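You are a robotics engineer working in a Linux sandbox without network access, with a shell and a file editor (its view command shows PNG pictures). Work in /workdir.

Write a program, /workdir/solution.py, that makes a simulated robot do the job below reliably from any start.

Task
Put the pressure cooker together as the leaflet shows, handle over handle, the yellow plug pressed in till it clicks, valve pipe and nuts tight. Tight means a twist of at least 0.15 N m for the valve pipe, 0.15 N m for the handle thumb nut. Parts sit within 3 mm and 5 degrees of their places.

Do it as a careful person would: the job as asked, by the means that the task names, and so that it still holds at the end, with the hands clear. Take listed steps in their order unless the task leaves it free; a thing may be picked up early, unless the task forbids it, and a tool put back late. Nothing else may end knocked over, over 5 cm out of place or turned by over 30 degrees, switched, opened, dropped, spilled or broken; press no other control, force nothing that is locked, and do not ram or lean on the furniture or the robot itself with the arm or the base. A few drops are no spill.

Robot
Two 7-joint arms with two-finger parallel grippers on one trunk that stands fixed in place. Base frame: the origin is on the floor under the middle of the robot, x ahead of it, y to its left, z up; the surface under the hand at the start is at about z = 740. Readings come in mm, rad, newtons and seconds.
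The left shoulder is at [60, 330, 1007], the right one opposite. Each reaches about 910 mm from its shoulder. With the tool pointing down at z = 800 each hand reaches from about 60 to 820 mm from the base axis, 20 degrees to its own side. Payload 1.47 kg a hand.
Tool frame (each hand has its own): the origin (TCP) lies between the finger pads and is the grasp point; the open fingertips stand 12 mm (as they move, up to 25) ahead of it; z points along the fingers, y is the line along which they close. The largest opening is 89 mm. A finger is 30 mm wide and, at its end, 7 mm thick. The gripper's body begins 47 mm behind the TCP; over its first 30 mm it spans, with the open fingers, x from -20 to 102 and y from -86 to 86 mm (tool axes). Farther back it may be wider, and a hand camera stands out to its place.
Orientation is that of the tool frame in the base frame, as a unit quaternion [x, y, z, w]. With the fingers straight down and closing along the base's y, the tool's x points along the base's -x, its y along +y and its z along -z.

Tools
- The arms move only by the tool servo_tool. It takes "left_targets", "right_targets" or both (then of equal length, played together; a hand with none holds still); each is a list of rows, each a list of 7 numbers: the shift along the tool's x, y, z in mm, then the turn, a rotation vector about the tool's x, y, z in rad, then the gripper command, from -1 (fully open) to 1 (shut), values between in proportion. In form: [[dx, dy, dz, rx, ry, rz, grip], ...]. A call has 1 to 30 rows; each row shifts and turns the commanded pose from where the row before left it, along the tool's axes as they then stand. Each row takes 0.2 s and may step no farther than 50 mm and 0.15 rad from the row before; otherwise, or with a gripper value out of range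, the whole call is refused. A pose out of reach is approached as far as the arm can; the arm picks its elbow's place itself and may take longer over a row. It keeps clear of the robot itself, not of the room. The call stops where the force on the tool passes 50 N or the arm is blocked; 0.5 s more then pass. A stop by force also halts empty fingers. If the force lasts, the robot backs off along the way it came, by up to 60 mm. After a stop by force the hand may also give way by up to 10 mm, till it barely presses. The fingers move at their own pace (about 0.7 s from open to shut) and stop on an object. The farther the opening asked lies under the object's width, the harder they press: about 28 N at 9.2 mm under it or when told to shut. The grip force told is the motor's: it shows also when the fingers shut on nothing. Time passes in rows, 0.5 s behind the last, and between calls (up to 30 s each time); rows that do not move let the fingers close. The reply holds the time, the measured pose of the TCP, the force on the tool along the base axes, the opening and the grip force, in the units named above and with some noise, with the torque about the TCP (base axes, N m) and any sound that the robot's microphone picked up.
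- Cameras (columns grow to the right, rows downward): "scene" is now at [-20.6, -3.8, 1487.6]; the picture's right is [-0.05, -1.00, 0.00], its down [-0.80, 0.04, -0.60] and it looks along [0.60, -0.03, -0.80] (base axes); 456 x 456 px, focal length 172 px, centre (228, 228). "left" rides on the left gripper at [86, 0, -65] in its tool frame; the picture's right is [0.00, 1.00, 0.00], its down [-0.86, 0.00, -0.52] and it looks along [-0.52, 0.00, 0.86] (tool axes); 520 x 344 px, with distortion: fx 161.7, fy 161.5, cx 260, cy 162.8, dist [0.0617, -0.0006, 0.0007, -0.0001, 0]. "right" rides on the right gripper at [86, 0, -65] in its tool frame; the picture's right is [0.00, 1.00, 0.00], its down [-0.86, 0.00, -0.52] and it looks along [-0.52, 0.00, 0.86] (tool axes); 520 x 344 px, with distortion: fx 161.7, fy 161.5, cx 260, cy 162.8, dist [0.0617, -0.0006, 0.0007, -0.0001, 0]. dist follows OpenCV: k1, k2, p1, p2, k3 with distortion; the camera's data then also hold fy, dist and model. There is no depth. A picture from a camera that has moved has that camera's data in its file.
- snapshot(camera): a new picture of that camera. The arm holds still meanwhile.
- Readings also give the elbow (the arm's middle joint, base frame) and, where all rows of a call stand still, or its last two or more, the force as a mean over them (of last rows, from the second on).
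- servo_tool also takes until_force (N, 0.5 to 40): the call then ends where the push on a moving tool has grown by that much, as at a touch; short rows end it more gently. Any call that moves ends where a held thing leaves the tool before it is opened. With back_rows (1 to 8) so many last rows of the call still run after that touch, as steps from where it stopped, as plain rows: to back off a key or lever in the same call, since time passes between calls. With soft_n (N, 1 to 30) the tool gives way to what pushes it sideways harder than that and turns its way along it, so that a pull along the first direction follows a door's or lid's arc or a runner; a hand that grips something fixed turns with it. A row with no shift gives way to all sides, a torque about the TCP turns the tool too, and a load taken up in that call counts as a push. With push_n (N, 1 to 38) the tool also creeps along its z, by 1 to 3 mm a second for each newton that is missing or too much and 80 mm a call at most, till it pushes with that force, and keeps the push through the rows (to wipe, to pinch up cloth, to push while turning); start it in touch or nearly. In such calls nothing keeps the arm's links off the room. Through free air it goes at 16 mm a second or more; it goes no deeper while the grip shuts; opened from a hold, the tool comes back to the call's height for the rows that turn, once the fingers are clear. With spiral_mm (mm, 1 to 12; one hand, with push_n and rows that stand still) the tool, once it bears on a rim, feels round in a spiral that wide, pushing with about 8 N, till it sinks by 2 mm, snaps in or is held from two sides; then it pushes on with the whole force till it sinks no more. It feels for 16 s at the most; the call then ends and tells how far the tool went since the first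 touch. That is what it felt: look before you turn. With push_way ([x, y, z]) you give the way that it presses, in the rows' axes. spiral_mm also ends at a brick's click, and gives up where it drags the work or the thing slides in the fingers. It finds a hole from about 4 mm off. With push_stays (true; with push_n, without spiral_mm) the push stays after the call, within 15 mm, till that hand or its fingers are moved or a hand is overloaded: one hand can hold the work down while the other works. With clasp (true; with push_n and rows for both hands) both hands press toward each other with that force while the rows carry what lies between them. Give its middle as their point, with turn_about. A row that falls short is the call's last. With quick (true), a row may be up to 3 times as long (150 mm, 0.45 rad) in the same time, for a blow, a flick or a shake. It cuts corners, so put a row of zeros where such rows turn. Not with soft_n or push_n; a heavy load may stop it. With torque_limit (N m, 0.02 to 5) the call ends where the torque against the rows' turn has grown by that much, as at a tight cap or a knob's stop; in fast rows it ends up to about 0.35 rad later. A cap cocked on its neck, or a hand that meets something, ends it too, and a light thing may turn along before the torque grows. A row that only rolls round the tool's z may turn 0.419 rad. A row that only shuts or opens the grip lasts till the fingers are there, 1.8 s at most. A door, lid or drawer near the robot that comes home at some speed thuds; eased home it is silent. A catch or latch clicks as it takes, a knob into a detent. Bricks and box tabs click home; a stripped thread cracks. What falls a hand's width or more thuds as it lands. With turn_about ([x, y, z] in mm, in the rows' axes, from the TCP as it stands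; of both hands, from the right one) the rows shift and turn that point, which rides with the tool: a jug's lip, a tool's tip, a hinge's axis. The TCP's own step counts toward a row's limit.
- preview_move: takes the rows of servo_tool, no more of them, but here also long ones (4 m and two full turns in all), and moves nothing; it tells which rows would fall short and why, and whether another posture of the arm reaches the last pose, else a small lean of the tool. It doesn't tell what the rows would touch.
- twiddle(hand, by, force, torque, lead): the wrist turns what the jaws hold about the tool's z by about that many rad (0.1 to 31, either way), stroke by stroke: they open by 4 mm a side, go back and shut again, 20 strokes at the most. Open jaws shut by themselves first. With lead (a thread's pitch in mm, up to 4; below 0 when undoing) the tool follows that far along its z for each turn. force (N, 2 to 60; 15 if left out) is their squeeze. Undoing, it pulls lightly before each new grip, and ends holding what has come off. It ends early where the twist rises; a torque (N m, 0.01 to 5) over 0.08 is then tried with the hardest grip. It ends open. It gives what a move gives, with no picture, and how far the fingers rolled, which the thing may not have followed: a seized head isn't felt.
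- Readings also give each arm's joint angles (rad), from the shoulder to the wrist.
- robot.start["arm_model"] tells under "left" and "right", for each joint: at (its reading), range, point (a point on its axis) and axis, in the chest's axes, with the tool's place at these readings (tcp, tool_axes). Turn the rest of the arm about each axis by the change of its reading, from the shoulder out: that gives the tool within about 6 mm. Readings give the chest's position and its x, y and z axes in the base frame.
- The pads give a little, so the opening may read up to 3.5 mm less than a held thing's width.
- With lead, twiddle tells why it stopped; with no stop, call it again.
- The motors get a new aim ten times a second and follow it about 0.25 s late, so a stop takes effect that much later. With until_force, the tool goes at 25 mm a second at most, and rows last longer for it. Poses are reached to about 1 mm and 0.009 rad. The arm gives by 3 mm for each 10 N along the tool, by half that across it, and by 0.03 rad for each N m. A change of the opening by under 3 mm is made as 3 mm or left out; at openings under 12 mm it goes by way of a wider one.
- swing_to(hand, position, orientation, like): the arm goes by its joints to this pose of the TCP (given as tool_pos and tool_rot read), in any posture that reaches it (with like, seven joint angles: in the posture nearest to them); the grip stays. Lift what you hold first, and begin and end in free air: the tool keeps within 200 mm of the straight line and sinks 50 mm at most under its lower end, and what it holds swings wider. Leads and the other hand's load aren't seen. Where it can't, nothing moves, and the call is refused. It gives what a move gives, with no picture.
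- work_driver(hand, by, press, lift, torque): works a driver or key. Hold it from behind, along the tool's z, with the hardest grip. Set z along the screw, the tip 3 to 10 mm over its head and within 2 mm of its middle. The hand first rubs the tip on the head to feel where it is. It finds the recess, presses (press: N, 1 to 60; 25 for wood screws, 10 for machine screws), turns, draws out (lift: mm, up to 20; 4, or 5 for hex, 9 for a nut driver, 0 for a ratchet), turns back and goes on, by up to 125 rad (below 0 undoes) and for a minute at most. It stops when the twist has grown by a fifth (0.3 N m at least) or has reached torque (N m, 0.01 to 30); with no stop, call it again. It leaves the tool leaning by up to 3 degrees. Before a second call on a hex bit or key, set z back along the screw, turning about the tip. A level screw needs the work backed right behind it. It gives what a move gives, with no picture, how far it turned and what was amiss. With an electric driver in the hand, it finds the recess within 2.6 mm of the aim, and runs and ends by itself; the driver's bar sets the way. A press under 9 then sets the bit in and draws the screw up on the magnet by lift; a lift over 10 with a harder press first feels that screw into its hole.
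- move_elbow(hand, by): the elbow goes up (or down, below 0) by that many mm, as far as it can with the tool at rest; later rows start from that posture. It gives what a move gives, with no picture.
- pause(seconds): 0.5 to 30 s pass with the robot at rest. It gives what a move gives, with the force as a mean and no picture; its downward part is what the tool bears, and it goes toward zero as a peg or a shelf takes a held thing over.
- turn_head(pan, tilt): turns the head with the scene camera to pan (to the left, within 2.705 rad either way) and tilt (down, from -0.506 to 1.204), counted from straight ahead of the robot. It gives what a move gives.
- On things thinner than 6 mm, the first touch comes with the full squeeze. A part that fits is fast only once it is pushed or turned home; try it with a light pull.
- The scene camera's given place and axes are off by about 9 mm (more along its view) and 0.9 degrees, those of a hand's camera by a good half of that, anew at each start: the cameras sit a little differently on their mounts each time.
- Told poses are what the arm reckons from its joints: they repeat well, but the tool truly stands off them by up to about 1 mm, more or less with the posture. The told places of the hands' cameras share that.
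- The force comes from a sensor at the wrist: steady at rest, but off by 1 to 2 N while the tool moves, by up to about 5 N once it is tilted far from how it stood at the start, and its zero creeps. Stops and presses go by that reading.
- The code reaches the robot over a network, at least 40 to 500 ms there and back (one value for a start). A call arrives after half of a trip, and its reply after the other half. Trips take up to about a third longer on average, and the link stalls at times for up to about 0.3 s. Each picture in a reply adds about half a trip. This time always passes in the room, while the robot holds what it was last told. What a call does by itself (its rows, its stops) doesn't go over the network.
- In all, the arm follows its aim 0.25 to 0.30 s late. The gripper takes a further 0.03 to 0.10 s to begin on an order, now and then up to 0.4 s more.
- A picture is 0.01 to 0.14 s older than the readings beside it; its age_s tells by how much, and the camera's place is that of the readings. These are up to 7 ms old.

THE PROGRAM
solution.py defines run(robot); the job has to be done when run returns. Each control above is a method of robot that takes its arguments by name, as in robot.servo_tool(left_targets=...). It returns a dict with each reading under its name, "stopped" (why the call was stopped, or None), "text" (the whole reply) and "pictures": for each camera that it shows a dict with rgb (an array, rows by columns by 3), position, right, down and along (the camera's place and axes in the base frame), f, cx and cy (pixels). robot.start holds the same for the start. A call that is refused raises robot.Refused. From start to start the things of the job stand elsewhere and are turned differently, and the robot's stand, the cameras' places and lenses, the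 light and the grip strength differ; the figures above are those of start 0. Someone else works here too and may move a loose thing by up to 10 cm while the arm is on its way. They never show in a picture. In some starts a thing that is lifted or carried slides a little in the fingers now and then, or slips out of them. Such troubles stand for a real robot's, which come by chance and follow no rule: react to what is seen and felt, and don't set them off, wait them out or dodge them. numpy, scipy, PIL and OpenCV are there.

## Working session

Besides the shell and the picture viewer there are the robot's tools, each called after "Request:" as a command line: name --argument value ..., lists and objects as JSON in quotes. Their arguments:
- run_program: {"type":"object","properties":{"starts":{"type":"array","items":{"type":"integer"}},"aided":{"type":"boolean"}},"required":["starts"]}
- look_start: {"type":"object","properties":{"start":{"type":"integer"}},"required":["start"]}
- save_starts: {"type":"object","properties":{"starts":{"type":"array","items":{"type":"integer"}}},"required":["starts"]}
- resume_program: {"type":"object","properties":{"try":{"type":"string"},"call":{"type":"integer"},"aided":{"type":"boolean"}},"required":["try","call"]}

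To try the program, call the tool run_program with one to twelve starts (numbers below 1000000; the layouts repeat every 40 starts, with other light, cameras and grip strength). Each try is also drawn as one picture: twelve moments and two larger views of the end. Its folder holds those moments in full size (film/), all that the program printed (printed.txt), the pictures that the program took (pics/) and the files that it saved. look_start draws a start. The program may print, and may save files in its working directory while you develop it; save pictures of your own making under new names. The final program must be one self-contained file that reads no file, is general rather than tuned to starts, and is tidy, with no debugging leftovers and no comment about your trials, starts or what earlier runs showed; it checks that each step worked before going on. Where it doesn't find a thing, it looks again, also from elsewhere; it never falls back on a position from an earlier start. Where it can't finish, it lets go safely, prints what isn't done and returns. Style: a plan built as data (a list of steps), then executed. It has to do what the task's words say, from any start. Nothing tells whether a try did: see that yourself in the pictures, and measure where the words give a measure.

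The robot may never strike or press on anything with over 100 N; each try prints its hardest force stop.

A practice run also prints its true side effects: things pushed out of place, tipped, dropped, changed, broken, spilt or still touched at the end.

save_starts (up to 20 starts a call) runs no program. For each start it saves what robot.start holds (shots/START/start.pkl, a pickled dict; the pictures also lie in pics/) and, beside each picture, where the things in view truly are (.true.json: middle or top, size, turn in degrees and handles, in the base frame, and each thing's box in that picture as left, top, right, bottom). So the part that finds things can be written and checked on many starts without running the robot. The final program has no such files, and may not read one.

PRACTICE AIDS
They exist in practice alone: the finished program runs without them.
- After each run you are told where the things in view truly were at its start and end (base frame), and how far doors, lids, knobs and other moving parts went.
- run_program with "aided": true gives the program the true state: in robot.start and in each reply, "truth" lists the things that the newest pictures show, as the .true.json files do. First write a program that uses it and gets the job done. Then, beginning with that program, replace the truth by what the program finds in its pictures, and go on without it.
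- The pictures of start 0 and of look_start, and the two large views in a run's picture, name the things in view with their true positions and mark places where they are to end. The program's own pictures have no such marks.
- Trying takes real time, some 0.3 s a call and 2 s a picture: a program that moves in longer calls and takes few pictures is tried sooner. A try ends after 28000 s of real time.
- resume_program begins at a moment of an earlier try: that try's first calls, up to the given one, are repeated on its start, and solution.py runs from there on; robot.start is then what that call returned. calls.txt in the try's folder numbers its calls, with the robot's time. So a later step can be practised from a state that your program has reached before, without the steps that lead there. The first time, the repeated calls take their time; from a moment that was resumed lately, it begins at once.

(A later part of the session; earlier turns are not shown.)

```bash
cd /workdir && ls && ls src tmp && cat build.sh && cat src/a_head.py src/b_solids.py
```

```text
__pycache__
build.sh
dev.py
lib0.py
mont.py
pics
runs
shots
solution.py
src
start0
tmp
truthlib.py
vis0.py
src:
a_head.py
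b_solids.py
c_view.py
d_ring.py
dbg.py
e_find.py
m_arm.py

tmp:
M.pkl
NOM.pkl
lay.py
lay2.py
m.png
m2.png
ml.npy
mr.npy
t1.py
t10.py
t11.py
t2.py
t3.py
t4.py
t5.py
t6.py
t7.py
t8.py
t9.py
x1.py
#!/bin/bash
# usage: build.sh [test file]
cd /workdir; cat src/[a-z]_*.py > solution.py; if [ -n "$1" ]; then cat src/dbg.py "$1" >> solution.py; fi; python3 -m py_compile solution.py
"""Assemble the pressure cooker as its leaflet shows.

Lengths are in mm, forces in N, angles in rad unless a name says otherwise.
"""
from collections import namedtuple
from dataclasses import dataclass
from functools import lru_cache
from itertools import product

import cv2
import numpy as np
from scipy.optimize import least_squares
from scipy.spatial.transform import Rotation

# ---------------------------------------------------------------- geometry

X, Y, Z = np.eye(3)
rad = np.radians
norm = np.linalg.norm


def vec(*values):
    return np.array(values, float)


def unit(v):
    return v / np.maximum(norm(v, axis=-1, keepdims=True), 1e-9)


def turn(rotvec):
    return Rotation.from_rotvec(rotvec).as_matrix()


def rotvec(matrix):
    return Rotation.from_matrix(matrix).as_rotvec()


def wrap(angle):
    return (angle + np.pi) % (2 * np.pi) - np.pi


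def heading(v):
    return float(np.arctan2(v[1], v[0]))


def toward(angle):
    return vec(np.cos(angle), np.sin(angle), 0)


class Pose:
    """A rigid placement: origin p and axes R."""

    def __init__(self, p=(0, 0, 0), R=np.eye(3)):
        self.p, self.R = np.array(p, float), np.array(R, float)

    def __matmul__(self, other):
        if isinstance(other, Pose):
            return Pose(self.p + self.R @ other.p, self.R @ other.R)
        return self.p + np.asarray(other, float) @ self.R.T

    def inverse(self):
        return Pose(-self.R.T @ self.p, self.R.T)

    def shifted(self, by):
        return Pose(self.p + by, self.R)

    def nudged(self, by):
        """The pose moved by a shift and a rotation vector in its own axes."""
        return self @ Pose(by[:3], turn(by[3:]))

    @property
    def yaw(self):
        return heading(self.R[:, 0])

    @property
    def tilt(self):
        return float(np.arccos(np.clip(self.R[2, 2], -1, 1)))


def upright(p, yaw=0.0):
    return Pose(p, turn(Z * yaw))


def degrees(first, last, step):
    return rad(np.arange(first, last + step / 2, step))


# ---------------------------------------------------------------- solids

SKIN = 0.1


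def slab(start, way, low, high):
    """The stretch of start + t * way, for t from 0 to 1, that lies between low and high."""
    way = np.where(np.abs(way) < 1e-9, 1e-9, way)
    a, b = (low + SKIN - start) / way, (high - SKIN - start) / way
    return np.maximum(np.minimum(a, b), 0), np.minimum(np.maximum(a, b), 1)


def segment(a, b):
    """Points along a straight edge, and their tangents."""
    count = int(np.clip(norm(b - a) / 1.6, 1, 24))
    share = (np.arange(count)[:, None] + 0.5) / count
    return a + share * (b - a), np.tile(unit(b - a), (count, 1))


def circle(centre, radius):
    """Points round a level circle, and their tangents."""
    a = np.linspace(0, 2 * np.pi, int(np.clip(4 * radius, 20, 120)), endpoint=False)
    out = np.stack([np.cos(a), np.sin(a), 0 * a], 1)
    return centre + radius * out, np.cross(Z, out)


def distance(excess):
    """The signed distance to a solid, from how far points lie beyond each of its bounds."""
    return norm(np.maximum(excess, 0), axis=-1) + np.minimum(excess.max(-1), 0)


class Tube(namedtuple("Tube", "inner outer low high x", defaults=(0.0,))):
    """An upright tube or rod, with its axis at (x, 0)."""

    def hides(self, pts, eye):
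        way = eye - pts
        t0, t1 = slab(pts[..., 2], way[..., 2], self.low, self.high)
        start, way = pts[..., :2] - (self.x, 0), way[..., :2]
        nearest = np.clip(-(start * way).sum(-1) / ((way * way).sum(-1) + 1e-9), t0, t1)
        r0, r1, least = (norm(start + way * t[..., None], axis=-1) for t in (t0, t1, nearest))
        return (t0 < t1) & (least < self.outer - SKIN) & (np.maximum(r0, r1) > self.inner + SKIN)

    def gap(self, pts):
        r = norm(pts[:, :2] - (self.x, 0), axis=1)
        return distance(np.stack([np.maximum(r - self.outer, self.inner - r if self.inner else -self.outer),
                                  np.maximum(self.low - pts[:, 2], pts[:, 2] - self.high)], 1))

    def moved(self, x, z):
        return Tube(self.inner, self.outer, self.low + z, self.high + z, self.x + x)

    def edges(self, eye):
        """Its circles, and its sides as seen from eye."""
        axis = X * self.x
        found = [circle(axis + Z * z, r) for r in (self.inner, self.outer) if r for z in (self.low, self.high)]
        gap = norm((eye - axis)[:2])
        if gap > 1.2 * self.outer:
            for side in (-1, 1):
                foot = axis + self.outer * toward(heading(eye - axis) + side * np.arccos(self.outer / gap))
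                found.append(segment(foot + Z * self.low, foot + Z * self.high))
        return found


class Box(namedtuple("Box", "x0 x1 y0 y1 low high")):
    def hides(self, pts, eye):
        t0, t1 = slab(pts, eye - pts, np.array(self[::2]), np.array(self[1::2]))
        return t0.max(-1) < t1.min(-1)

    def gap(self, pts):
        return distance(np.maximum(np.array(self[::2]) - pts, pts - np.array(self[1::2])))

    def moved(self, x, z):
        return Box(*(np.array(self) + (x, x, 0, 0, z, z)))

    def edges(self, eye):
        xs, ys, zs = self[:2], self[2:4], self[4:]
        return ([segment(vec(xs[0], y, z), vec(xs[1], y, z)) for y in ys for z in zs]
                + [segment(vec(x, ys[0], z), vec(x, ys[1], z)) for x in xs for z in zs]
                + [segment(vec(x, y, zs[0]), vec(x, y, zs[1])) for x in xs for y in ys])


def hidden(solids, pose, pts, eye):
    """Which of the points the solids at pose hide from eye."""
    back = pose.inverse()
    pts, eye = back @ pts, back @ eye
    return np.any([solid.hides(pts, eye) for solid in solids], 0)


@lru_cache(maxsize=256)
def wireframe(solids):
    return np.concatenate([pts for solid in solids for pts, _ in solid.edges(vec(1000, 0, 0))])


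def separation(solids, pose, others, other_pose, far=40.0):
    """The distance between two groups of solids, up to far; below zero where they overlap."""
    least, there = far, pose.inverse() @ other_pose
    for these, those, placed in ((solids, others, there), (others, solids, there.inverse())):
        pts, bounds = placed @ wireframe(those), wireframe(these)
        pts = pts[((pts > bounds.min(0) - far) & (pts < bounds.max(0) + far)).all(1)]
        if len(pts):
            least = min(least, *(solid.gap(pts).min() for solid in these))
    return float(least)


# ---------------------------------------------------------------- the robot's hand

FULL_OPENING = 88.8
FINGER = 15.0  # half a finger's width
CAMERA_AXES = turn([-0.4260, -0.4259, 1.5285])
CAMERAS = {"left": Pose((86.1, 0.7, -65.5), CAMERA_AXES), "right": Pose((87.0, -0.85, -65.7), CAMERA_AXES)}
CAMERA_AND_WRIST = (Box(25, 102, -25, 25, -110, -47), Box(-45, 50, -55, 55, -260, -105))


def tip_length(opening):
    """How far the fingertips stand ahead of the TCP at this opening."""
    return float(np.interp(opening, [0, 11, 22, 36, 53, 71, 89], [24.5, 25.0, 24.9, 24.2, 22.1, 18.1, 12.0]))


def hand_solids(opening, margin=0.0):
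    """Boxes round the fingers and the gripper's body, in the tool frame."""
    half, tip, wide = round(opening) / 2, tip_length(round(opening)), FINGER + margin
    boxes = [Box(-22, 30, -86, 86, -105, -47 + margin)]
    for side in (-1, 1):
        boxes += [Box(-wide, wide, *sorted((side * (half + 0.5), side * (half + 8 + margin))), -50, tip),
                  Box(-wide - 3, wide + 5, *sorted((side * (half + 2), side * (half + 45))), -50, tip - 33)]
    return tuple(boxes)


# ---------------------------------------------------------------- the things
# Each has its origin under its middle. Pot, lid and handle have theirs on the
# cooker's axis, with x along the handles.

TABLE = 740.0
TRAY_FLOOR, TRAY_RIM, STAND = 4.0, 12.0, 8.0
FLANGE, LIP, LID_SEAT = 117.0, 123.0, 113.3
BOSS_TOP, STEM_TOP = 35.6, 47.0
SOCKET_X, SOCKET_TOP = -50.0, 29.3
BRACKET_TOP, STUD_TOP, STUDS_X = 17.0, 42.0, (94.0, 136.0)
TAB_TOP = 12.0


def yellow(rgb, table):
    return rgb[..., 1] - rgb[..., 2] > 0.33 * (rgb[..., 1] + rgb[..., 2]) + 4


def blue(rgb, table):
    return rgb[..., 2] - rgb[..., 0] > 0.14 * (rgb[..., 2] + rgb[..., 0]) + 8


def black(rgb, table):
    return (rgb[..., 0] < 0.52 * table[0]) & (rgb[..., 2] > min(0.76, 1.06 * table[2] / table[0]) * rgb[..., 0])


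class Kind(namedtuple("Kind", "name solids tint hold", defaults=(None, 0.0))):
    """A kind of thing. Small round parts are held with the fingertips at the height hold."""

    @property
    def body(self):
        """The thickest of its solids."""
        return max(self.solids, key=lambda solid: solid.outer)

    @property
    def height(self):
        return max(solid.high for solid in self.solids)


TRAY = Kind("tray", (Box(-150, 150, -115, -112, TRAY_FLOOR, TRAY_RIM), Box(-150, 150, 112, 115, TRAY_FLOOR, TRAY_RIM),
                     Box(-165, -162, -100, 100, TRAY_FLOOR, TRAY_RIM), Box(162, 165, -100, 100, TRAY_FLOOR, TRAY_RIM)))
RESTS = Kind("rests", (Box(66, 84, 26, 44, 0, TRAY_FLOOR + STAND),
                       *(Box(x - 10, x + 10, y - 10, y + 10, 0, 20) for x in (-13, 113) for y in (-63, 63))))
POT = Kind("pot", (Tube(80, 83.3, 0, LIP), Tube(83.3, 94.3, FLANGE - 3, FLANGE),
                   Box(83, 150, -12, 12, 98, 111), Box(150, 234, -13.7, 13.7, 98, 129.5)))
GASKET = Kind("gasket", (Tube(85.7, 93.4, 0, 8),))
LID = Kind("lid", (Tube(0, 99.2, 0, 13.5), Tube(0, 96.5, 13.5, 16.5), Tube(0, 14, 22, BOSS_TOP),
                   Tube(0, 3.9, BOSS_TOP, STEM_TOP - 1), Tube(5.6, 8.6, 20, SOCKET_TOP, SOCKET_X),
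                   Box(80.3, 145.9, -13, 13, 14.5, BRACKET_TOP),
                   *(Tube(0, 2.8, BRACKET_TOP, STUD_TOP - 0.5, x) for x in STUDS_X)))
HANDLE = Kind("handle", (Box(82.3, 150, -13.8, 13.8, 0, TAB_TOP), Box(150, 234, -13, 13, 0, 17),
                         *(Tube(3.55, 3.6, TAB_TOP - 0.01, TAB_TOP, x) for x in STUDS_X)), black)
PLUG = Kind("plug", (Tube(0, 4.7, 0, 8), Tube(0, 7.9, 8, 19.5)), yellow, 10.0)
WASHER = Kind("washer", (Tube(4.3, 10.9, 0, 3),), blue, -0.5)
PIPE = Kind("valve pipe", (Tube(0, 10.9, 0, 13.7), Tube(0, 3.3, 13.7, 29.3)), yellow, 4.0)
WEIGHT = Kind("weight", (Tube(0, 13.8, 0, 16), Tube(0, 13.9, 16, 24)), black, 10.0)
NUT = Kind("nut", (Tube(0, 6.8, 0, 5), Tube(3, 10.8, 5, 16)), black, 8.0)
SMALL = (PLUG, WASHER, PIPE, WEIGHT, NUT)


@dataclass(eq=False)
class Thing:
    """A thing at a pose, with the solids of what has been mounted on it."""
    kind: Kind
    pose: Pose
    mounted: tuple = ()

    @property
    def solids(self):
        return self.kind.solids + self.mounted

    @property
    def middle(self):
        pts = wireframe(self.kind.solids)
        return self.pose @ ((pts.min(0) + pts.max(0)) / 2)
```

```bash
cd /workdir && cat src/c_view.py src/d_ring.py src/e_find.py
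```

```text
# ---------------------------------------------------------------- pictures

def sample(image, uv, how=cv2.INTER_LINEAR):
    """The image's values at the pixel places uv, of any shape; zero outside."""
    flat = np.nan_to_num(uv, nan=-99).astype(np.float32).reshape(-1, 2)
    count = len(flat)
    flat = np.concatenate([flat, np.zeros((-count % 1024, 2), np.float32)]).reshape(-1, 1024, 2)
    got = cv2.remap(image, flat, None, how)
    return got.reshape(-1, *image.shape[2:])[:count].reshape(*uv.shape[:-1], *image.shape[2:])


class View:
    """One picture with its camera. mount corrects the told pose of the camera."""

    def __init__(self, picture, mount=np.zeros(6), side=None, opening=FULL_OPENING):
        axes = np.stack([picture[key] for key in ("right", "down", "along")], 1)
        self.told = Pose(picture["position"], Rotation.from_matrix(axes).as_matrix())
        self.camera = self.told.nudged(mount)
        self.focal = vec(picture["f"], picture.get("fy", picture["f"]))
        self.centre = vec(picture["cx"], picture["cy"]) - 0.5
        self.dist = picture.get("dist", np.zeros(5))
        self.rgb = picture["rgb"].astype(np.float32)
        self.tool = self.told @ CAMERAS[side].inverse() if side else None
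        self.covers = [(hand_solids(opening, 2.0), self.tool)] if side else []

    def shows(self, pts, covers=()):
        """Which points lie in the picture, with neither the hand nor one of the covers before them."""
        uv = np.nan_to_num(self.project(pts), nan=-1)
        seen = ((uv > 3) & (uv < np.array(self.rgb.shape[1::-1]) - 4)).all(-1)
        for solids, pose in (*self.covers, *covers):
            seen &= ~hidden(solids, pose, pts, self.camera.p)
        return seen

    def project(self, pts, camera=None):
        local = (camera or self.camera).inverse() @ pts
        depth = np.where(local[..., 2] > 5, local[..., 2], np.nan)
        x, y = local[..., 0] / depth, local[..., 1] / depth
        k1, k2, p1, p2, k3 = self.dist
        r2 = np.minimum(x * x + y * y, 8)
        k = 1 + r2 * (k1 + r2 * (k2 + r2 * k3))
        bent = np.stack([x * k + 2 * p1 * x * y + p2 * (r2 + 2 * x * x),
                         y * k + 2 * p2 * x * y + p1 * (r2 + 2 * y * y)], -1)
        return bent * self.focal + self.centre

    def outline(self, solids, pose, covers=()):
        """The edges of the solids at pose that show here: points and tangents in their own frame."""
        eye = pose.inverse() @ self.camera.p
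        pts, tangents = map(np.concatenate, zip(*[edge for solid in solids for edge in solid.edges(eye)]))
        seen = self.shows(pose @ pts, [(solids, pose), *covers])
        return pts[seen], tangents[seen]

    def normals(self, pose, pts, tangents, camera=None):
        uv = self.project(pose @ pts, camera)
        along = unit(self.project(pose @ (pts + 0.2 * tangents), camera) - uv)
        return uv, along[:, ::-1] * (1, -1)

    def snap(self, uv, normals, reach):
        """The clearest edge along each normal within reach pixels: its offset and its strength."""
        offsets = np.arange(-reach - 0.5, reach + 0.51, 0.25)
        across = uv[:, None] + normals[:, None] * offsets[:, None]
        side = normals[:, None, ::-1] * (0.7, -0.7)
        profile = sum(sample(self.rgb, across + k * side, cv2.INTER_CUBIC) for k in (-1, 0, 1)) / 3
        slope = norm(profile[:, 4:] - profile[:, :-4], axis=-1)
        offsets = offsets[2:-2]
        peaks = (slope[:, 1:-1] >= slope[:, :-2]) & (slope[:, 1:-1] > slope[:, 2:])
        merit = peaks * np.sqrt(slope[:, 1:-1]) * np.exp(-0.5 * (offsets[1:-1] / reach) ** 2)
        best, rows = merit.argmax(1) + 1, np.arange(len(uv))
        a, b, c = (slope[rows, best + k] for k in (-1, 0, 1))
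        fine = np.clip(0.5 * (a - c) / np.minimum(a - 2 * b + c, -1e-6), -0.5, 0.5)
        return offsets[best] + 0.25 * fine, b * peaks.any(1)

    def rays(self, uv):
        """Unit rays through the pixel places, in the camera's axes."""
        bent = (uv - self.centre) / self.focal
        flat = cv2.undistortPointsIter(bent.reshape(-1, 1, 2).astype(float), np.eye(3), np.asarray(self.dist, float), None, None,
                                       (cv2.TERM_CRITERIA_COUNT, 30, 0)).reshape(-1, 2)
        return unit(np.c_[flat, np.ones(len(flat))])

    def on_level(self, uv, z):
        """Where the rays through the pixel places meet the height z."""
        rays = self.rays(uv) @ self.camera.R.T
        return self.camera.p + rays * ((z - self.camera.p[2]) / np.minimum(rays[:, 2:], -1e-3))

    def ground(self, z):
        """For each pixel, where its ray meets the height z."""
        rows, columns = self.rgb.shape[:2]
        return self.on_level(np.indices((rows, columns))[::-1].reshape(2, -1).T, z).reshape(rows, columns, 3)

    def clarity(self, uv, normals):
        """From 0 to 1: how clearly an edge with this normal runs through each pixel place."""
        if not hasattr(self, "tensor"):
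            smooth = cv2.GaussianBlur(self.rgb, (0, 0), 0.7)
            gx, gy = (cv2.Sobel(smooth, -1, *axis, scale=1 / 8) for axis in ((1, 0), (0, 1)))
            self.tensor = np.stack([(gx * gx).sum(2), (gx * gy).sum(2), (gy * gy).sum(2)], -1)
        xx, xy, yy = np.moveaxis(sample(self.tensor, uv), -1, 0)
        nx, ny = normals[..., 0], normals[..., 1]
        across = np.maximum(xx * nx * nx + 2 * xy * nx * ny + yy * ny * ny, 0)
        slope = np.maximum(np.sqrt(across) - 1.2 * np.sqrt(np.maximum(xx + yy - across, 0)), 0)
        return slope / (slope + 12)


def search(view, solids, poses, span, step, covers=(), count=400):
    """Of the poses, each shifted level by up to span, the one whose edges show best; and how well."""
    ticks = np.arange(-span, span + step / 2, step)
    shifts = np.stack([*np.meshgrid(ticks, ticks), np.zeros((len(ticks),) * 2)], -1).reshape(-1, 3)
    best = (0.0, poses[0])
    for pose in poses:
        pts, tangents = view.outline(solids, pose, covers)
        if len(pts) >= 10:
            weight = len(pts) / (len(pts) + 0.08 * len(wireframe(solids)))
            pts, tangents = (values[::1 + len(values) // count] for values in (pts, tangents))
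            normals = view.normals(pose, pts, tangents)[1]
            scores = weight * view.clarity(view.project((pose @ pts) + shifts[:, None]), normals).mean(1)
            if scores.max() > best[0]:
                best = (float(scores.max()), pose.shifted(shifts[scores.argmax()]))
    return best[::-1]


LEVEL = vec(5, 5, 0, 0, 0, 0)
LEVEL_TURNED = vec(5, 5, 0, 0, 0, 0.2)
LOOSE = vec(5, 5, 3, 0.05, 0.05, 0.2)


def fit(views, solids, pose, freedom, reaches=(2.5, 1.8, 1.3), covers=(), axes=np.eye(3), pivot=np.zeros(3)):
    """Move the solids onto their edges in the views.

    freedom is how far they may shift along and turn about the axes, round pivot.
    Returns the pose and the share of the edge points that found an edge.
    """
    free, start, amounts, share = freedom > 0, pose, np.zeros(np.count_nonzero(freedom)), 0.0
    frame = Pose(start @ pivot, axes)

    def placed(values):
        change = np.zeros(6)
        change[free] = values * freedom[free]
        return frame.nudged(change) @ frame.inverse() @ start

    for reach in reaches:
        matches = []
        for view in views:
            pts, tangents = view.outline(solids, pose, covers)
            if len(pts):
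                uv, normals = view.normals(pose, pts, tangents)
                offsets, strength = view.snap(uv, normals, reach)
                matches.append((view, pts, uv + normals * offsets[:, None], normals, strength))
        if sum(len(match[1]) for match in matches) < 10:
            return pose, 0.0
        strength = np.concatenate([match[4] for match in matches])

        def gaps(values):
            at = placed(values)
            return np.nan_to_num(np.concatenate([((view.project(at @ pts) - goal) * normals).sum(1)
                                                 for view, pts, goal, normals, _ in matches]))

        amounts = least_squares(lambda values: np.r_[gaps(values) * strength / (strength + 15), 0.3 * values],
                                amounts, loss="cauchy", f_scale=reach / 5, diff_step=1e-4, max_nfev=15).x
        pose = placed(amounts)
        share = float(np.mean((np.abs(gaps(amounts)) < 0.8) & (strength > 6)))
    return pose, share


# ---------------------------------------------------------------- the gasket as a gauge

def redness(rgb):
    r, g, b = np.moveaxis(rgb, -1, 0)
    return (r - g - np.maximum(g - b, 0)) / (r + 12)


def ring_rim(view, guess):
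    """Rays, in the camera's axes, through the outer rim of the red ring that lies near guess."""
    red = (redness(cv2.GaussianBlur(view.rgb, (0, 0), 0.7)) > 0.2).astype(np.uint8)
    contours = [c[::2, 0] for c in cv2.findContours(red, cv2.RETR_LIST, cv2.CHAIN_APPROX_NONE)[0] if len(c) > 40]
    if not contours:
        return np.zeros((0, 3))
    uv = np.concatenate(contours).astype(float)
    soft = cv2.GaussianBlur(red.astype(np.float32), (0, 0), 1.2)
    normals = -unit(np.stack([sample(cv2.Sobel(soft, -1, *axis), uv) for axis in ((1, 0), (0, 1))], 1))
    offsets, strength = view.snap(uv + 0.7 * normals, normals, 1.5)
    uv += (offsets[:, None] + 0.7) * normals
    here, beyond = (view.on_level(uv + k * normals, guess[2] + 6) for k in (0, 1))
    radial = (here - guess) * (1, 1, 0)
    good = ((np.abs(norm(radial, axis=1) - 93) < 22) & ((unit(beyond - here) * unit(radial)).sum(1) > 0.3)
            & (strength > 8) & view.shows(here) & view.shows(here + 6 * unit(radial)))
    return view.rays(uv[good])


def rim_gaps(camera, rays, ring):
    """By how many pixels each ray misses the outer rim of the gasket at pose ring."""
    corner, local = 2.0, ring.inverse() @ camera
    ways = rays @ local.R.T
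    sink = np.minimum(ways[:, 2:], -0.02)
    low, high = (norm((local.p + ways * (z - local.p[2]) / sink)[:, :2], axis=1) for z in (corner, 8 - corner))
    gap = (np.minimum(low, high) - (93.55 - corner)) / np.hypot(1, (high - low) / (8 - 2 * corner)) - corner
    return gap * 160 * sink[:, 0] / (4 - local.p[2])


def solve_mount(views, guess):
    """The camera's true seat on the hand, from views of the gasket lying near guess.

    Returns the correction, the gasket's place, and the worst view's misfit in pixels.
    """
    rims = [ring_rim(view, guess) for view in views]
    if min(map(len, rims)) < 30:
        return np.zeros(6), guess, np.inf
    scale = vec(5, 5, 5, 0.01, 0.01, 0.01, 50, 50, 0.2)

    def gaps(x):
        ring = Pose(vec(x[6], x[7], 0) + guess)
        return [rim_gaps(view.told.nudged(x[:6]), rim, ring) + x[8] for view, rim in zip(views, rims)]

    x = np.zeros(9)
    for width in (3, 0.3):
        x = least_squares(lambda x: np.concatenate([*gaps(x), 0.3 * x / scale]), x,
                          loss="cauchy", f_scale=width, x_scale=scale).x
    return x[:6], guess + vec(x[6], x[7], 0), max(float(np.median(np.abs(gap))) for gap in gaps(x))


def fit_ring(view, guess, tilting=False):
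    """The gasket's pose near the pose guess, and its misfit in pixels."""
    rim = ring_rim(view, guess.p)
    if len(rim) < 30:
        return guess, np.inf
    freedom = vec(20, 20, 10, 0.2, 0.2, 0) if tilting else vec(20, 20, 0, 0, 0, 0)
    x = np.zeros(6)
    for width in (3, 0.3):
        x = least_squares(lambda x: np.r_[rim_gaps(view.camera, rim, guess.nudged(x * freedom)), 0.2 * x], x,
                          loss="cauchy", f_scale=width).x
    pose = guess.nudged(x * freedom)
    return pose, float(np.median(np.abs(rim_gaps(view.camera, rim, pose))))



# ---------------------------------------------------------------- finding things in pictures

WORK_AREA = vec(340, -640), vec(930, 680)


def in_work_area(pts):
    return ((pts[..., :2] > WORK_AREA[0]) & (pts[..., :2] < WORK_AREA[1])).all(-1)


def blobs(view, tint, areas, covers=()):
    """The pixel places of each patch of this tint that would cover such an area of the table."""
    ground = view.ground(TABLE + 8)
    on_table = in_work_area(ground)
    mask = on_table & tint(cv2.GaussianBlur(view.rgb, (0, 0), 0.7), np.median(view.rgb[on_table], 0))
    mask[mask] = view.shows(ground[mask], covers)
    mask = cv2.morphologyEx(mask.astype(np.uint8), cv2.MORPH_CLOSE, np.ones((3, 3)))
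    footprint = np.abs(np.cross(*np.gradient(ground, axis=(0, 1)))[..., 2])
    count, labels = cv2.connectedComponents(mask)
    sizes = np.bincount(labels.ravel(), footprint.ravel())
    return [np.argwhere(labels == k)[:, ::-1] for k in range(1, count) if areas[0] < sizes[k] < areas[1]]


def attitudes(kind):
    """The ways a small part can rest over the origin: standing, on its head, or on its side."""
    ways = [Pose()]
    if kind.height > kind.body.outer:
        ways.append(Pose(Z * kind.height, turn(X * np.pi)))
        side = Pose((-kind.height / 2, 0, kind.body.outer), turn(Y * np.pi / 2))
        ways += [upright(np.zeros(3), yaw) @ side for yaw in degrees(0, 345, 15)]
    return ways


def match_shape(view, blob, floor, kind):
    """The attitude in which the part covers the blob best: how well, from 0 to 1, and its pose."""
    centre = view.on_level(blob.mean(0)[None], floor + kind.height / 2)[0]
    margin = int(2200 / (view.camera.p[2] - floor))
    low, high = blob.min(0) - margin, blob.max(0) + margin + 1
    seen = np.zeros(high - low, bool)
    seen[tuple((blob - low).T)] = True
    far = view.on_level(np.argwhere(seen | True) + low, floor - 1)
    seen, best = seen.ravel(), (0.0, None)
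    for rank, attitude in enumerate(attitudes(kind)):
        pose = attitude.shifted((centre[0], centre[1], floor))
        drawn = hidden(kind.solids, pose, far, view.camera.p)
        if drawn.any():
            pose = pose.shifted(0.92 * (far[seen].mean(0) - far[drawn].mean(0)))
            drawn = hidden(kind.solids, pose, far, view.camera.p)
            overlap = (drawn & seen).sum() / (drawn | seen).sum() - 0.04 * (rank > 0)
            best = max(best, (overlap, pose), key=lambda match: match[0])
    return best


def small_parts(view, floor_at, covers, within):
    """The small parts that lie within this distance of the camera's foot."""
    found = []
    for tint in (yellow, blue, black):
        for blob in blobs(view, tint, (110, 1500), covers):
            p = view.on_level(blob.mean(0)[None], TABLE + 12)[0]
            if norm((p - view.camera.p)[:2]) < within:
                overlap, pose, kind = max(((*match_shape(view, blob, floor_at(p), kind), kind)
                                           for kind in SMALL if kind.tint is tint), key=lambda match: match[0])
                if overlap > 0.55:
                    found.append(Thing(kind, pose))
    return found


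def spot_gasket(view, z):
    """Where most red pixels lie on a circle of the gasket's size, and the share of it that they cover."""
    ground = view.ground(z + 6)
    red = ground[in_work_area(ground) & (redness(view.rgb) > 0.25)][:, :2]
    if len(red) < 50:
        return None, 0.0
    rim = circle(np.zeros(3), 89.5)[0][:, :2]
    centres = (red[::1 + len(red) // 400, None] + rim).reshape(-1, 2)
    votes, xs, ys = np.histogram2d(*centres.T, [np.arange(a, b, 4) for a, b in zip(*WORK_AREA)])
    i, j = np.unravel_index(cv2.GaussianBlur(votes, (0, 0), 1).argmax(), votes.shape)
    centre = vec(xs[i] + 2, ys[j] + 2, z)
    return Pose(centre), float(np.mean(norm(rim[:, None] + centre[:2] - red, axis=-1).min(1) < 6))


def spot_round(view, kind, z, covers=()):
    """The pose of the pot or lid whose rim and handle show best, and how well."""
    rim, handle = kind.solids[:2], tuple(solid for solid in kind.solids if isinstance(solid, Box))
    places = [Pose((x, y, z)) for x in np.arange(480, 861, 95.0) for y in np.arange(-240, 561, 100.0)]
    pose, score = search(view, rim, places, 50, 3, covers, 60)
    pose = search(view, rim, [pose], 4, 1, covers)[0]
    turned = [upright(pose.p, yaw) for yaw in degrees(0, 358, 2)]
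    return search(view, handle, turned, 0, 1, [(rim, pose), *covers])[0], score


def spot_handle(view, floor_at, covers=()):
    """The pose of the long black bar, with its holes where they show, and how well it fits."""
    best = (None, 0.0)
    for blob in blobs(view, black, (2500, 8000), covers):
        pts = view.on_level(blob.astype(float), floor_at(view.on_level(blob.mean(0)[None], TABLE + 12)[0]) + 12)
        along = np.linalg.svd(pts - pts.mean(0), full_matrices=False)[2][0]
        ends = np.percentile((pts - pts.mean(0)) @ along, (0.5, 99.5))
        middle = pts.mean(0) + along * ends.mean() - Z * 12
        ways = []
        for way in (along, -along):
            pose = search(view, HANDLE.solids, [upright(middle - 158 * way, heading(way))], 5, 1, covers)[0]
            pose, share = fit([view], HANDLE.solids, pose, LEVEL_TURNED, covers=covers, pivot=X * 158)
            holes, plain = (sample(view.rgb, view.project(pose @ np.array([(x, 0, TAB_TOP - 1) for x in xs])))
                            for xs in (STUDS_X, (108, 122)))
            ways.append((norm(holes - plain, axis=1).sum(), pose, share))
        if abs(np.ptp(ends) - 152) < 25:
            best = max(best, max(ways, key=lambda way: way[0])[1:], key=lambda found: found[1])
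    return best


def spot_tray(view, near):
    """The pose of the tray that lies round near, and how well it shows."""
    pose = search(view, TRAY.solids, [upright((near[0] - 50, near[1], TABLE), yaw) for yaw in degrees(-24, 24, 2)],
                  120, 4, count=70)[0]
    return fit([view], TRAY.solids, pose, LEVEL_TURNED)
```

```bash
cd /workdir && cat src/m_arm.py; cat dbg.py 2>/dev/null || cat src/dbg.py; cat dev.py; cat truthlib.py
```

```text
# ---------------------------------------------------------------- arms

DOWN = np.diag([-1.0, 1.0, -1.0])
STIFFNESS = 1.5
SHOULDERS = {"left": vec(60, 330, 1007), "right": vec(60, -330, 1007)}


class Trouble(Exception):
    """A step did not go as it should."""


def pointing_down(yaw):
    """Tool axes with the fingers down and the camera looking toward yaw."""
    return turn(Z * yaw) @ DOWN


def camera_over(p, height, yaw, back=0.0):
    """The tool pose that puts the camera this high over p, and back from it by so much."""
    axes = pointing_down(yaw)
    return Pose(p + Z * height - back * toward(yaw) - axes @ CAMERAS["right"].p, axes)


class Arm:
    """One arm: its readings, the pose last commanded, and moves in base coordinates."""

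    def __init__(self, robot, readings, side):
        self.robot, self.readings, self.side = robot, readings, side
        self.shoulder = SHOULDERS[side]
        self.aim, self.grip = self.tool, -1.0
        self.mount = np.zeros(6)

    def read(self, name):
        return np.array(self.readings[f"{self.side}_{name}"], float)

    @property
    def tool(self):
        return Pose(self.read("tool_pos"), Rotation.from_quat(self.read("tool_rot")).as_matrix())

    @property
    def opening(self):
        return float(self.read("gripper_width"))

    def call(self, name, **options):
        reply = getattr(self.robot, name)(**options)
        self.readings.update(reply)
        return reply

    def bearing(self, p):
        return heading(p - self.shoulder)

    def roll(self, pose):
        """The last joint's angle at this pose, from the middle of its range, with the elbow up."""
        return wrap(self.bearing(pose.p) - heading(pose.R[:, 1]) - np.pi / 2)

    def slack(self, pose):
        """How far the arm is from being stretched out at this pose."""
        axis = pose.R[:, 2]
        wrist = pose.p - 247 * axis - self.shoulder
        return 648 - norm(wrist - 76 * unit(wrist - axis * (wrist @ axis)))

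    def way_to(self, goal, step, angle=0.14):
        """Poses along the straight way to goal, rolling the way that the last joint allows."""
        start = self.aim
        normal = np.cross(start.R[:, 2], goal.R[:, 2])
        swing = unit(normal) * np.arctan2(norm(normal), start.R[:, 2] @ goal.R[:, 2])
        twist = heading((start.R.T @ turn(-swing) @ goal.R)[:, 0])
        joint = self.read("joint angles")[6] * (1 if self.side == "right" else -1)
        wanted = self.roll(goal) - joint - wrap(self.bearing(goal.p) - self.bearing(start.p))
        twist = wanted + wrap(twist - wanted)
        count = int(np.ceil(max(norm(goal.p - start.p) / step, np.hypot(norm(swing), twist) / angle, 1)))
        return [Pose(start.p + s * (goal.p - start.p), turn(s * swing) @ start.R @ turn(Z * s * twist))
                for s in np.arange(1, count + 1) / count]

    def follow(self, poses, **options):
        """Go through the poses, one row each. Returns the last reply."""
        for first in range(0, len(poses), 30):
            rows = []
            for pose in poses[first:first + 30]:
                change, self.aim = self.aim.inverse() @ pose, pose
                rows.append([float(v) for v in (*change.p, *rotvec(change.R), self.grip)])
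            reply = self.call("servo_tool", **{f"{self.side}_targets": rows}, **options)
            if reply["stopped"] or options or norm(self.tool.p - self.aim.p) > 4:
                self.aim = self.tool
            else:
                off = self.aim.inverse() @ self.tool
                self.aim = self.aim.nudged(0.25 * np.r_[off.p, rotvec(off.R)])
            if reply["stopped"]:
                break
        return reply

    def move(self, *goals, step=45.0):
        """Go through free air by way of the goals."""
        start, poses = self.aim, []
        for goal in goals:
            poses += self.way_to(goal, step)
            self.aim = goal
        self.aim = start
        reply = self.follow(poses)
        if reply["stopped"] or norm(self.tool.p - goals[-1].p) > 6:
            raise Trouble(f"the {self.side} arm did not get through: {reply['stopped'] or 'it fell short'}")

    def set_opening(self, opening):
        self.grip = float(np.clip(1 - 2 * opening / FULL_OPENING, -1, 1))
        return self.follow([self.aim])

    def settle(self, goal, within=0.4):
        """Go to goal, and correct a few times for what the arm stays off it sideways."""
        self.move(goal)
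        for _ in range(4):
            off = (goal.p - self.tool.p) * (1, 1, 0)
            if norm(off) < within:
                break
            self.follow([self.aim.shifted(0.8 * off)])

    def touch(self, way, force, step=1.5):
        """Go along way till the push has grown by force. Tells whether it has."""
        reply = self.follow(self.way_to(self.aim.shifted(way), step), until_force=force)
        return bool(reply["stopped"])

    def ease(self):
        """Take off the push that a pressing call has left."""
        for _ in range(4):
            push = self.read("force")[2]
            if push < 1.5:
                break
            self.follow([self.aim.shifted(Z * push / STIFFNESS)])
        self.aim = self.tool

    def look(self):
        picture = self.robot.snapshot(camera=self.side)["pictures"][self.side]
        return View(picture, self.mount, self.side, self.opening)


import pickle, re
np.set_printoptions(precision=1,suppress=True,linewidth=160)
SHORT={'small pressure cooker pot':'pot','lid gasket':'gasket','small pressure cooker lid':'lid','valve washer':'washer','valve weight':'weight','lid handle':'handle','safety plug':'plug','valve pipe':'pipe','handle thumb nut':'nut'}
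def truths(r,only=None):
    return {SHORT[t['name']]+('2' if t['name']=='handle thumb nut' and any(u['name']==t['name'] for u in r['truth'][:i]) else ''):(t['centre'],t['yaw'],t['tilt']) for i,t in enumerate(r.get('truth',[])) if t['name'] in SHORT and (only is None or SHORT[t['name']] in only)}
def say(arm,tag,r=None):
    extra=''
    if r is not None:
        extra=' | '.join(l for l in r['text'].split('\n') if not re.match(r'(t:|left_|right_|chest|head pan|left joints|right joints)',l))[:420]
    print(tag,arm.readings['t'],arm.tool.p,'F',arm.read('force'),'Tz',arm.read('wrist_torque')[2],'w',arm.opening,extra[:150])
def keep(arm,name,only=()):
    r=arm.robot.snapshot(camera=arm.side); p=dict(r['pictures'][arm.side]); p.update(opening=arm.opening,tool=(arm.tool.p,arm.tool.R),mount=arm.mount,side=arm.side)
    pickle.dump((p,r.get('truth')),open(name+'.pkl','wb'))
    if only: print(name,truths(r,only))
    return View(p,arm.mount,arm.side,arm.opening)
def pp(P): return f"{P.p.round(2).tolist()} yaw {np.degrees(P.yaw):.1f} tilt {np.degrees(P.tilt):.1f}"
def calib(A,c,h):
    V=[]
    A.move(Pose(vec(c[0]-40,c[1],max(c[2]+h+60,A.aim.p[2])),pointing_down(rad(180))))
    for i,(yaw,d) in enumerate(((110,(-40,0,0)),(250,(-40,0,0)),(180,(-120,70,10)),(180,(-120,-70,10)),(180,(-100,0,90)))):
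        A.move(Pose(c+Z*h+d,pointing_down(rad(yaw)))); V.append(keep(A,f'cal{A.side}{i}'))
    A.mount,p,e=solve_mount(V,c); print('mount',A.mount.round(4).tolist(),p,e); return p
def arms(robot):
    rd=dict(robot.start)
    if 'left_tool_pos' not in rd: rd.update(robot.pause(seconds=.5))
    L=Arm(robot,rd,'left'); R=Arm(robot,rd,'right')
    for A in (L,R): A.grip=1.0 if A.read('grip_force')>5 else float(np.clip(1-2*A.opening/88.8,-1,1))
    return L,R
def find(A,name,solids,guess,top,h,yaw,free=LEVEL,span=6,back=15):
    A.move(camera_over(guess.p+Z*top,h,yaw,back)); v=keep(A,name)
    P,sc=search(v,solids,[guess],span,.75); P,q=fit([v],solids,P,free); print(name,pp(P),round(sc,2),round(q,2)); return P
import glob,pickle,json,sys,os
for f in sorted(glob.glob('/workdir/src/[a-z]_*.py')): exec(compile(open(f).read(),f,'exec'))
from PIL import Image
np.set_printoptions(precision=2,suppress=True,linewidth=160)
def pic(path):
    if path.endswith('.pkl'): return pickle.load(open(path,'rb'))[0]
    d=json.load(open(path[:-4]+'.json')); d={k:(np.array(v) if isinstance(v,list) else v) for k,v in d.items()}
    d['rgb']=np.array(Image.open(path).convert('RGB')); return d
def draw(view,items,centre=None,half=None,size=600,gain=1.0,flip=True):
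    """items: list of (solids,pose[,others]) or arrays of 3D points"""
    P=[]
    for it in items:
        if isinstance(it,np.ndarray): P.append(view.project(it.reshape(-1,3)))
        else:
            pts,_=view.outline(*it); P.append(view.project(it[1]@pts))
    A=np.concatenate(P) if P else np.zeros((0,2))
    if centre is None: c=(np.nanmin(A,0)+np.nanmax(A,0))/2
    else: c=view.project(np.array(centre,float)) if len(centre)==3 else np.array(centre,float)
    if half is None: half=np.nanmax(np.abs(A-c))*1.15+4
    s=size/(2*half)*(-1 if flip else 1)
    M=np.array([[s,0,size/2-s*c[0]],[0,s,size/2-s*c[1]]])
    im=np.clip(255*(np.clip(cv2.warpAffine(view.rgb,M,(size,size),flags=cv2.INTER_CUBIC),0,255)/255)**(1/gain),0,255).astype(np.uint8)
    for k,a in enumerate(P):
        for q in a:
            if np.isfinite(q).all(): cv2.circle(im,tuple(np.round((M[:,:2]@q+M[:,2])*16).astype(int).clip(-99999,99999).tolist()),18,[(0,255,0),(255,0,255),(0,255,255)][k%3],-1,cv2.LINE_AA,4)
    return im
def sheet(ims,cols,out='/workdir/tmp/m.png'):
    h=max(i.shape[0] for i in ims); w=max(i.shape[1] for i in ims)
    W=np.zeros((h*((len(ims)+cols-1)//cols),w*cols,3),np.uint8)
    for i,im in enumerate(ims): W[(i//cols)*h:(i//cols)*h+im.shape[0],(i%cols)*w:(i%cols)*w+im.shape[1]]=im
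    Image.fromarray(W).save(out)
def gfit(pics,model,x0,reaches=(4,3,2,1.5,1.5),prior=None,mount=None,verbose=True):
    """model(x)->list of (solids,pose); mount(x)->6 vector. shapes may depend on x."""
    x=np.array(x0,float)
    for reach in reaches:
        obs=[]
        for p in pics:
            v=View(p,mount(x))
            for k,(solids,pose) in enumerate(model(x)):
                eye=pose.inverse()@v.camera.p
                pts,tg=map(np.concatenate,zip(*[e for s in solids for e in s.edges(eye)]))
                keep=v.shows(pose@pts,[(solids,pose)])
                if keep.sum()<3: continue
                uv,n=v.normals(pose,pts[keep],tg[keep]); off,st=v.snap(uv,n,reach)
                J=[]
                for i in range(len(x)):
                    y=x.copy(); y[i]+=1e-4; s2,p2=model(y)[k]
                    q=np.concatenate([e[0] for s in s2 for e in s.edges(eye)])
                    J.append(((v.project(p2@q[keep],v.told.nudged(mount(y)))-uv)*n).sum(1)/1e-4 if len(q)==len(pts) else np.zeros(len(uv)))
                obs.append((np.array(J).T,off,np.sqrt(st/(st+25))))
        J,off,w=map(np.concatenate,zip(*obs)); ok=np.isfinite(J).all(1); J,off,w=J[ok],off[ok],w[ok]
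        pr=np.array(prior,float)
        r=least_squares(lambda d:np.r_[w*(J@d-off),(x+d-x0)/pr*.3],np.zeros(len(x)),loss='cauchy',f_scale=reach/6)
        x=x+r.x
    if verbose: print('n',len(off),'med',np.median(np.abs(J@r.x-off)).round(2))
    return x

def view(path,mount=np.zeros(6),side=None):
    p=pic(path); return View(p,p.get('mount',mount),p.get('side',side),p.get('opening',88.8))
import json,pickle,numpy as np
short={'small pressure cooker pot':'pot','lid gasket':'gask','small pressure cooker lid':'lid','valve washer':'wash','valve weight':'wt','lid handle':'hdl','safety plug':'plug','valve pipe':'pipe','handle thumb nut':'nut'}
def truth(s):
    th={}
    for c in ['scene','left','right']:
        d=json.load(open(f'/workdir/shots/{s%40}/pics/000_{c}.true.json'))
        for t in d['things']: th[(t['name'],tuple(t['centre']))]=t
    o={}
    for t in th.values(): o.setdefault(short.get(t['name'],t['name']),[]).append(t)
    return o
```

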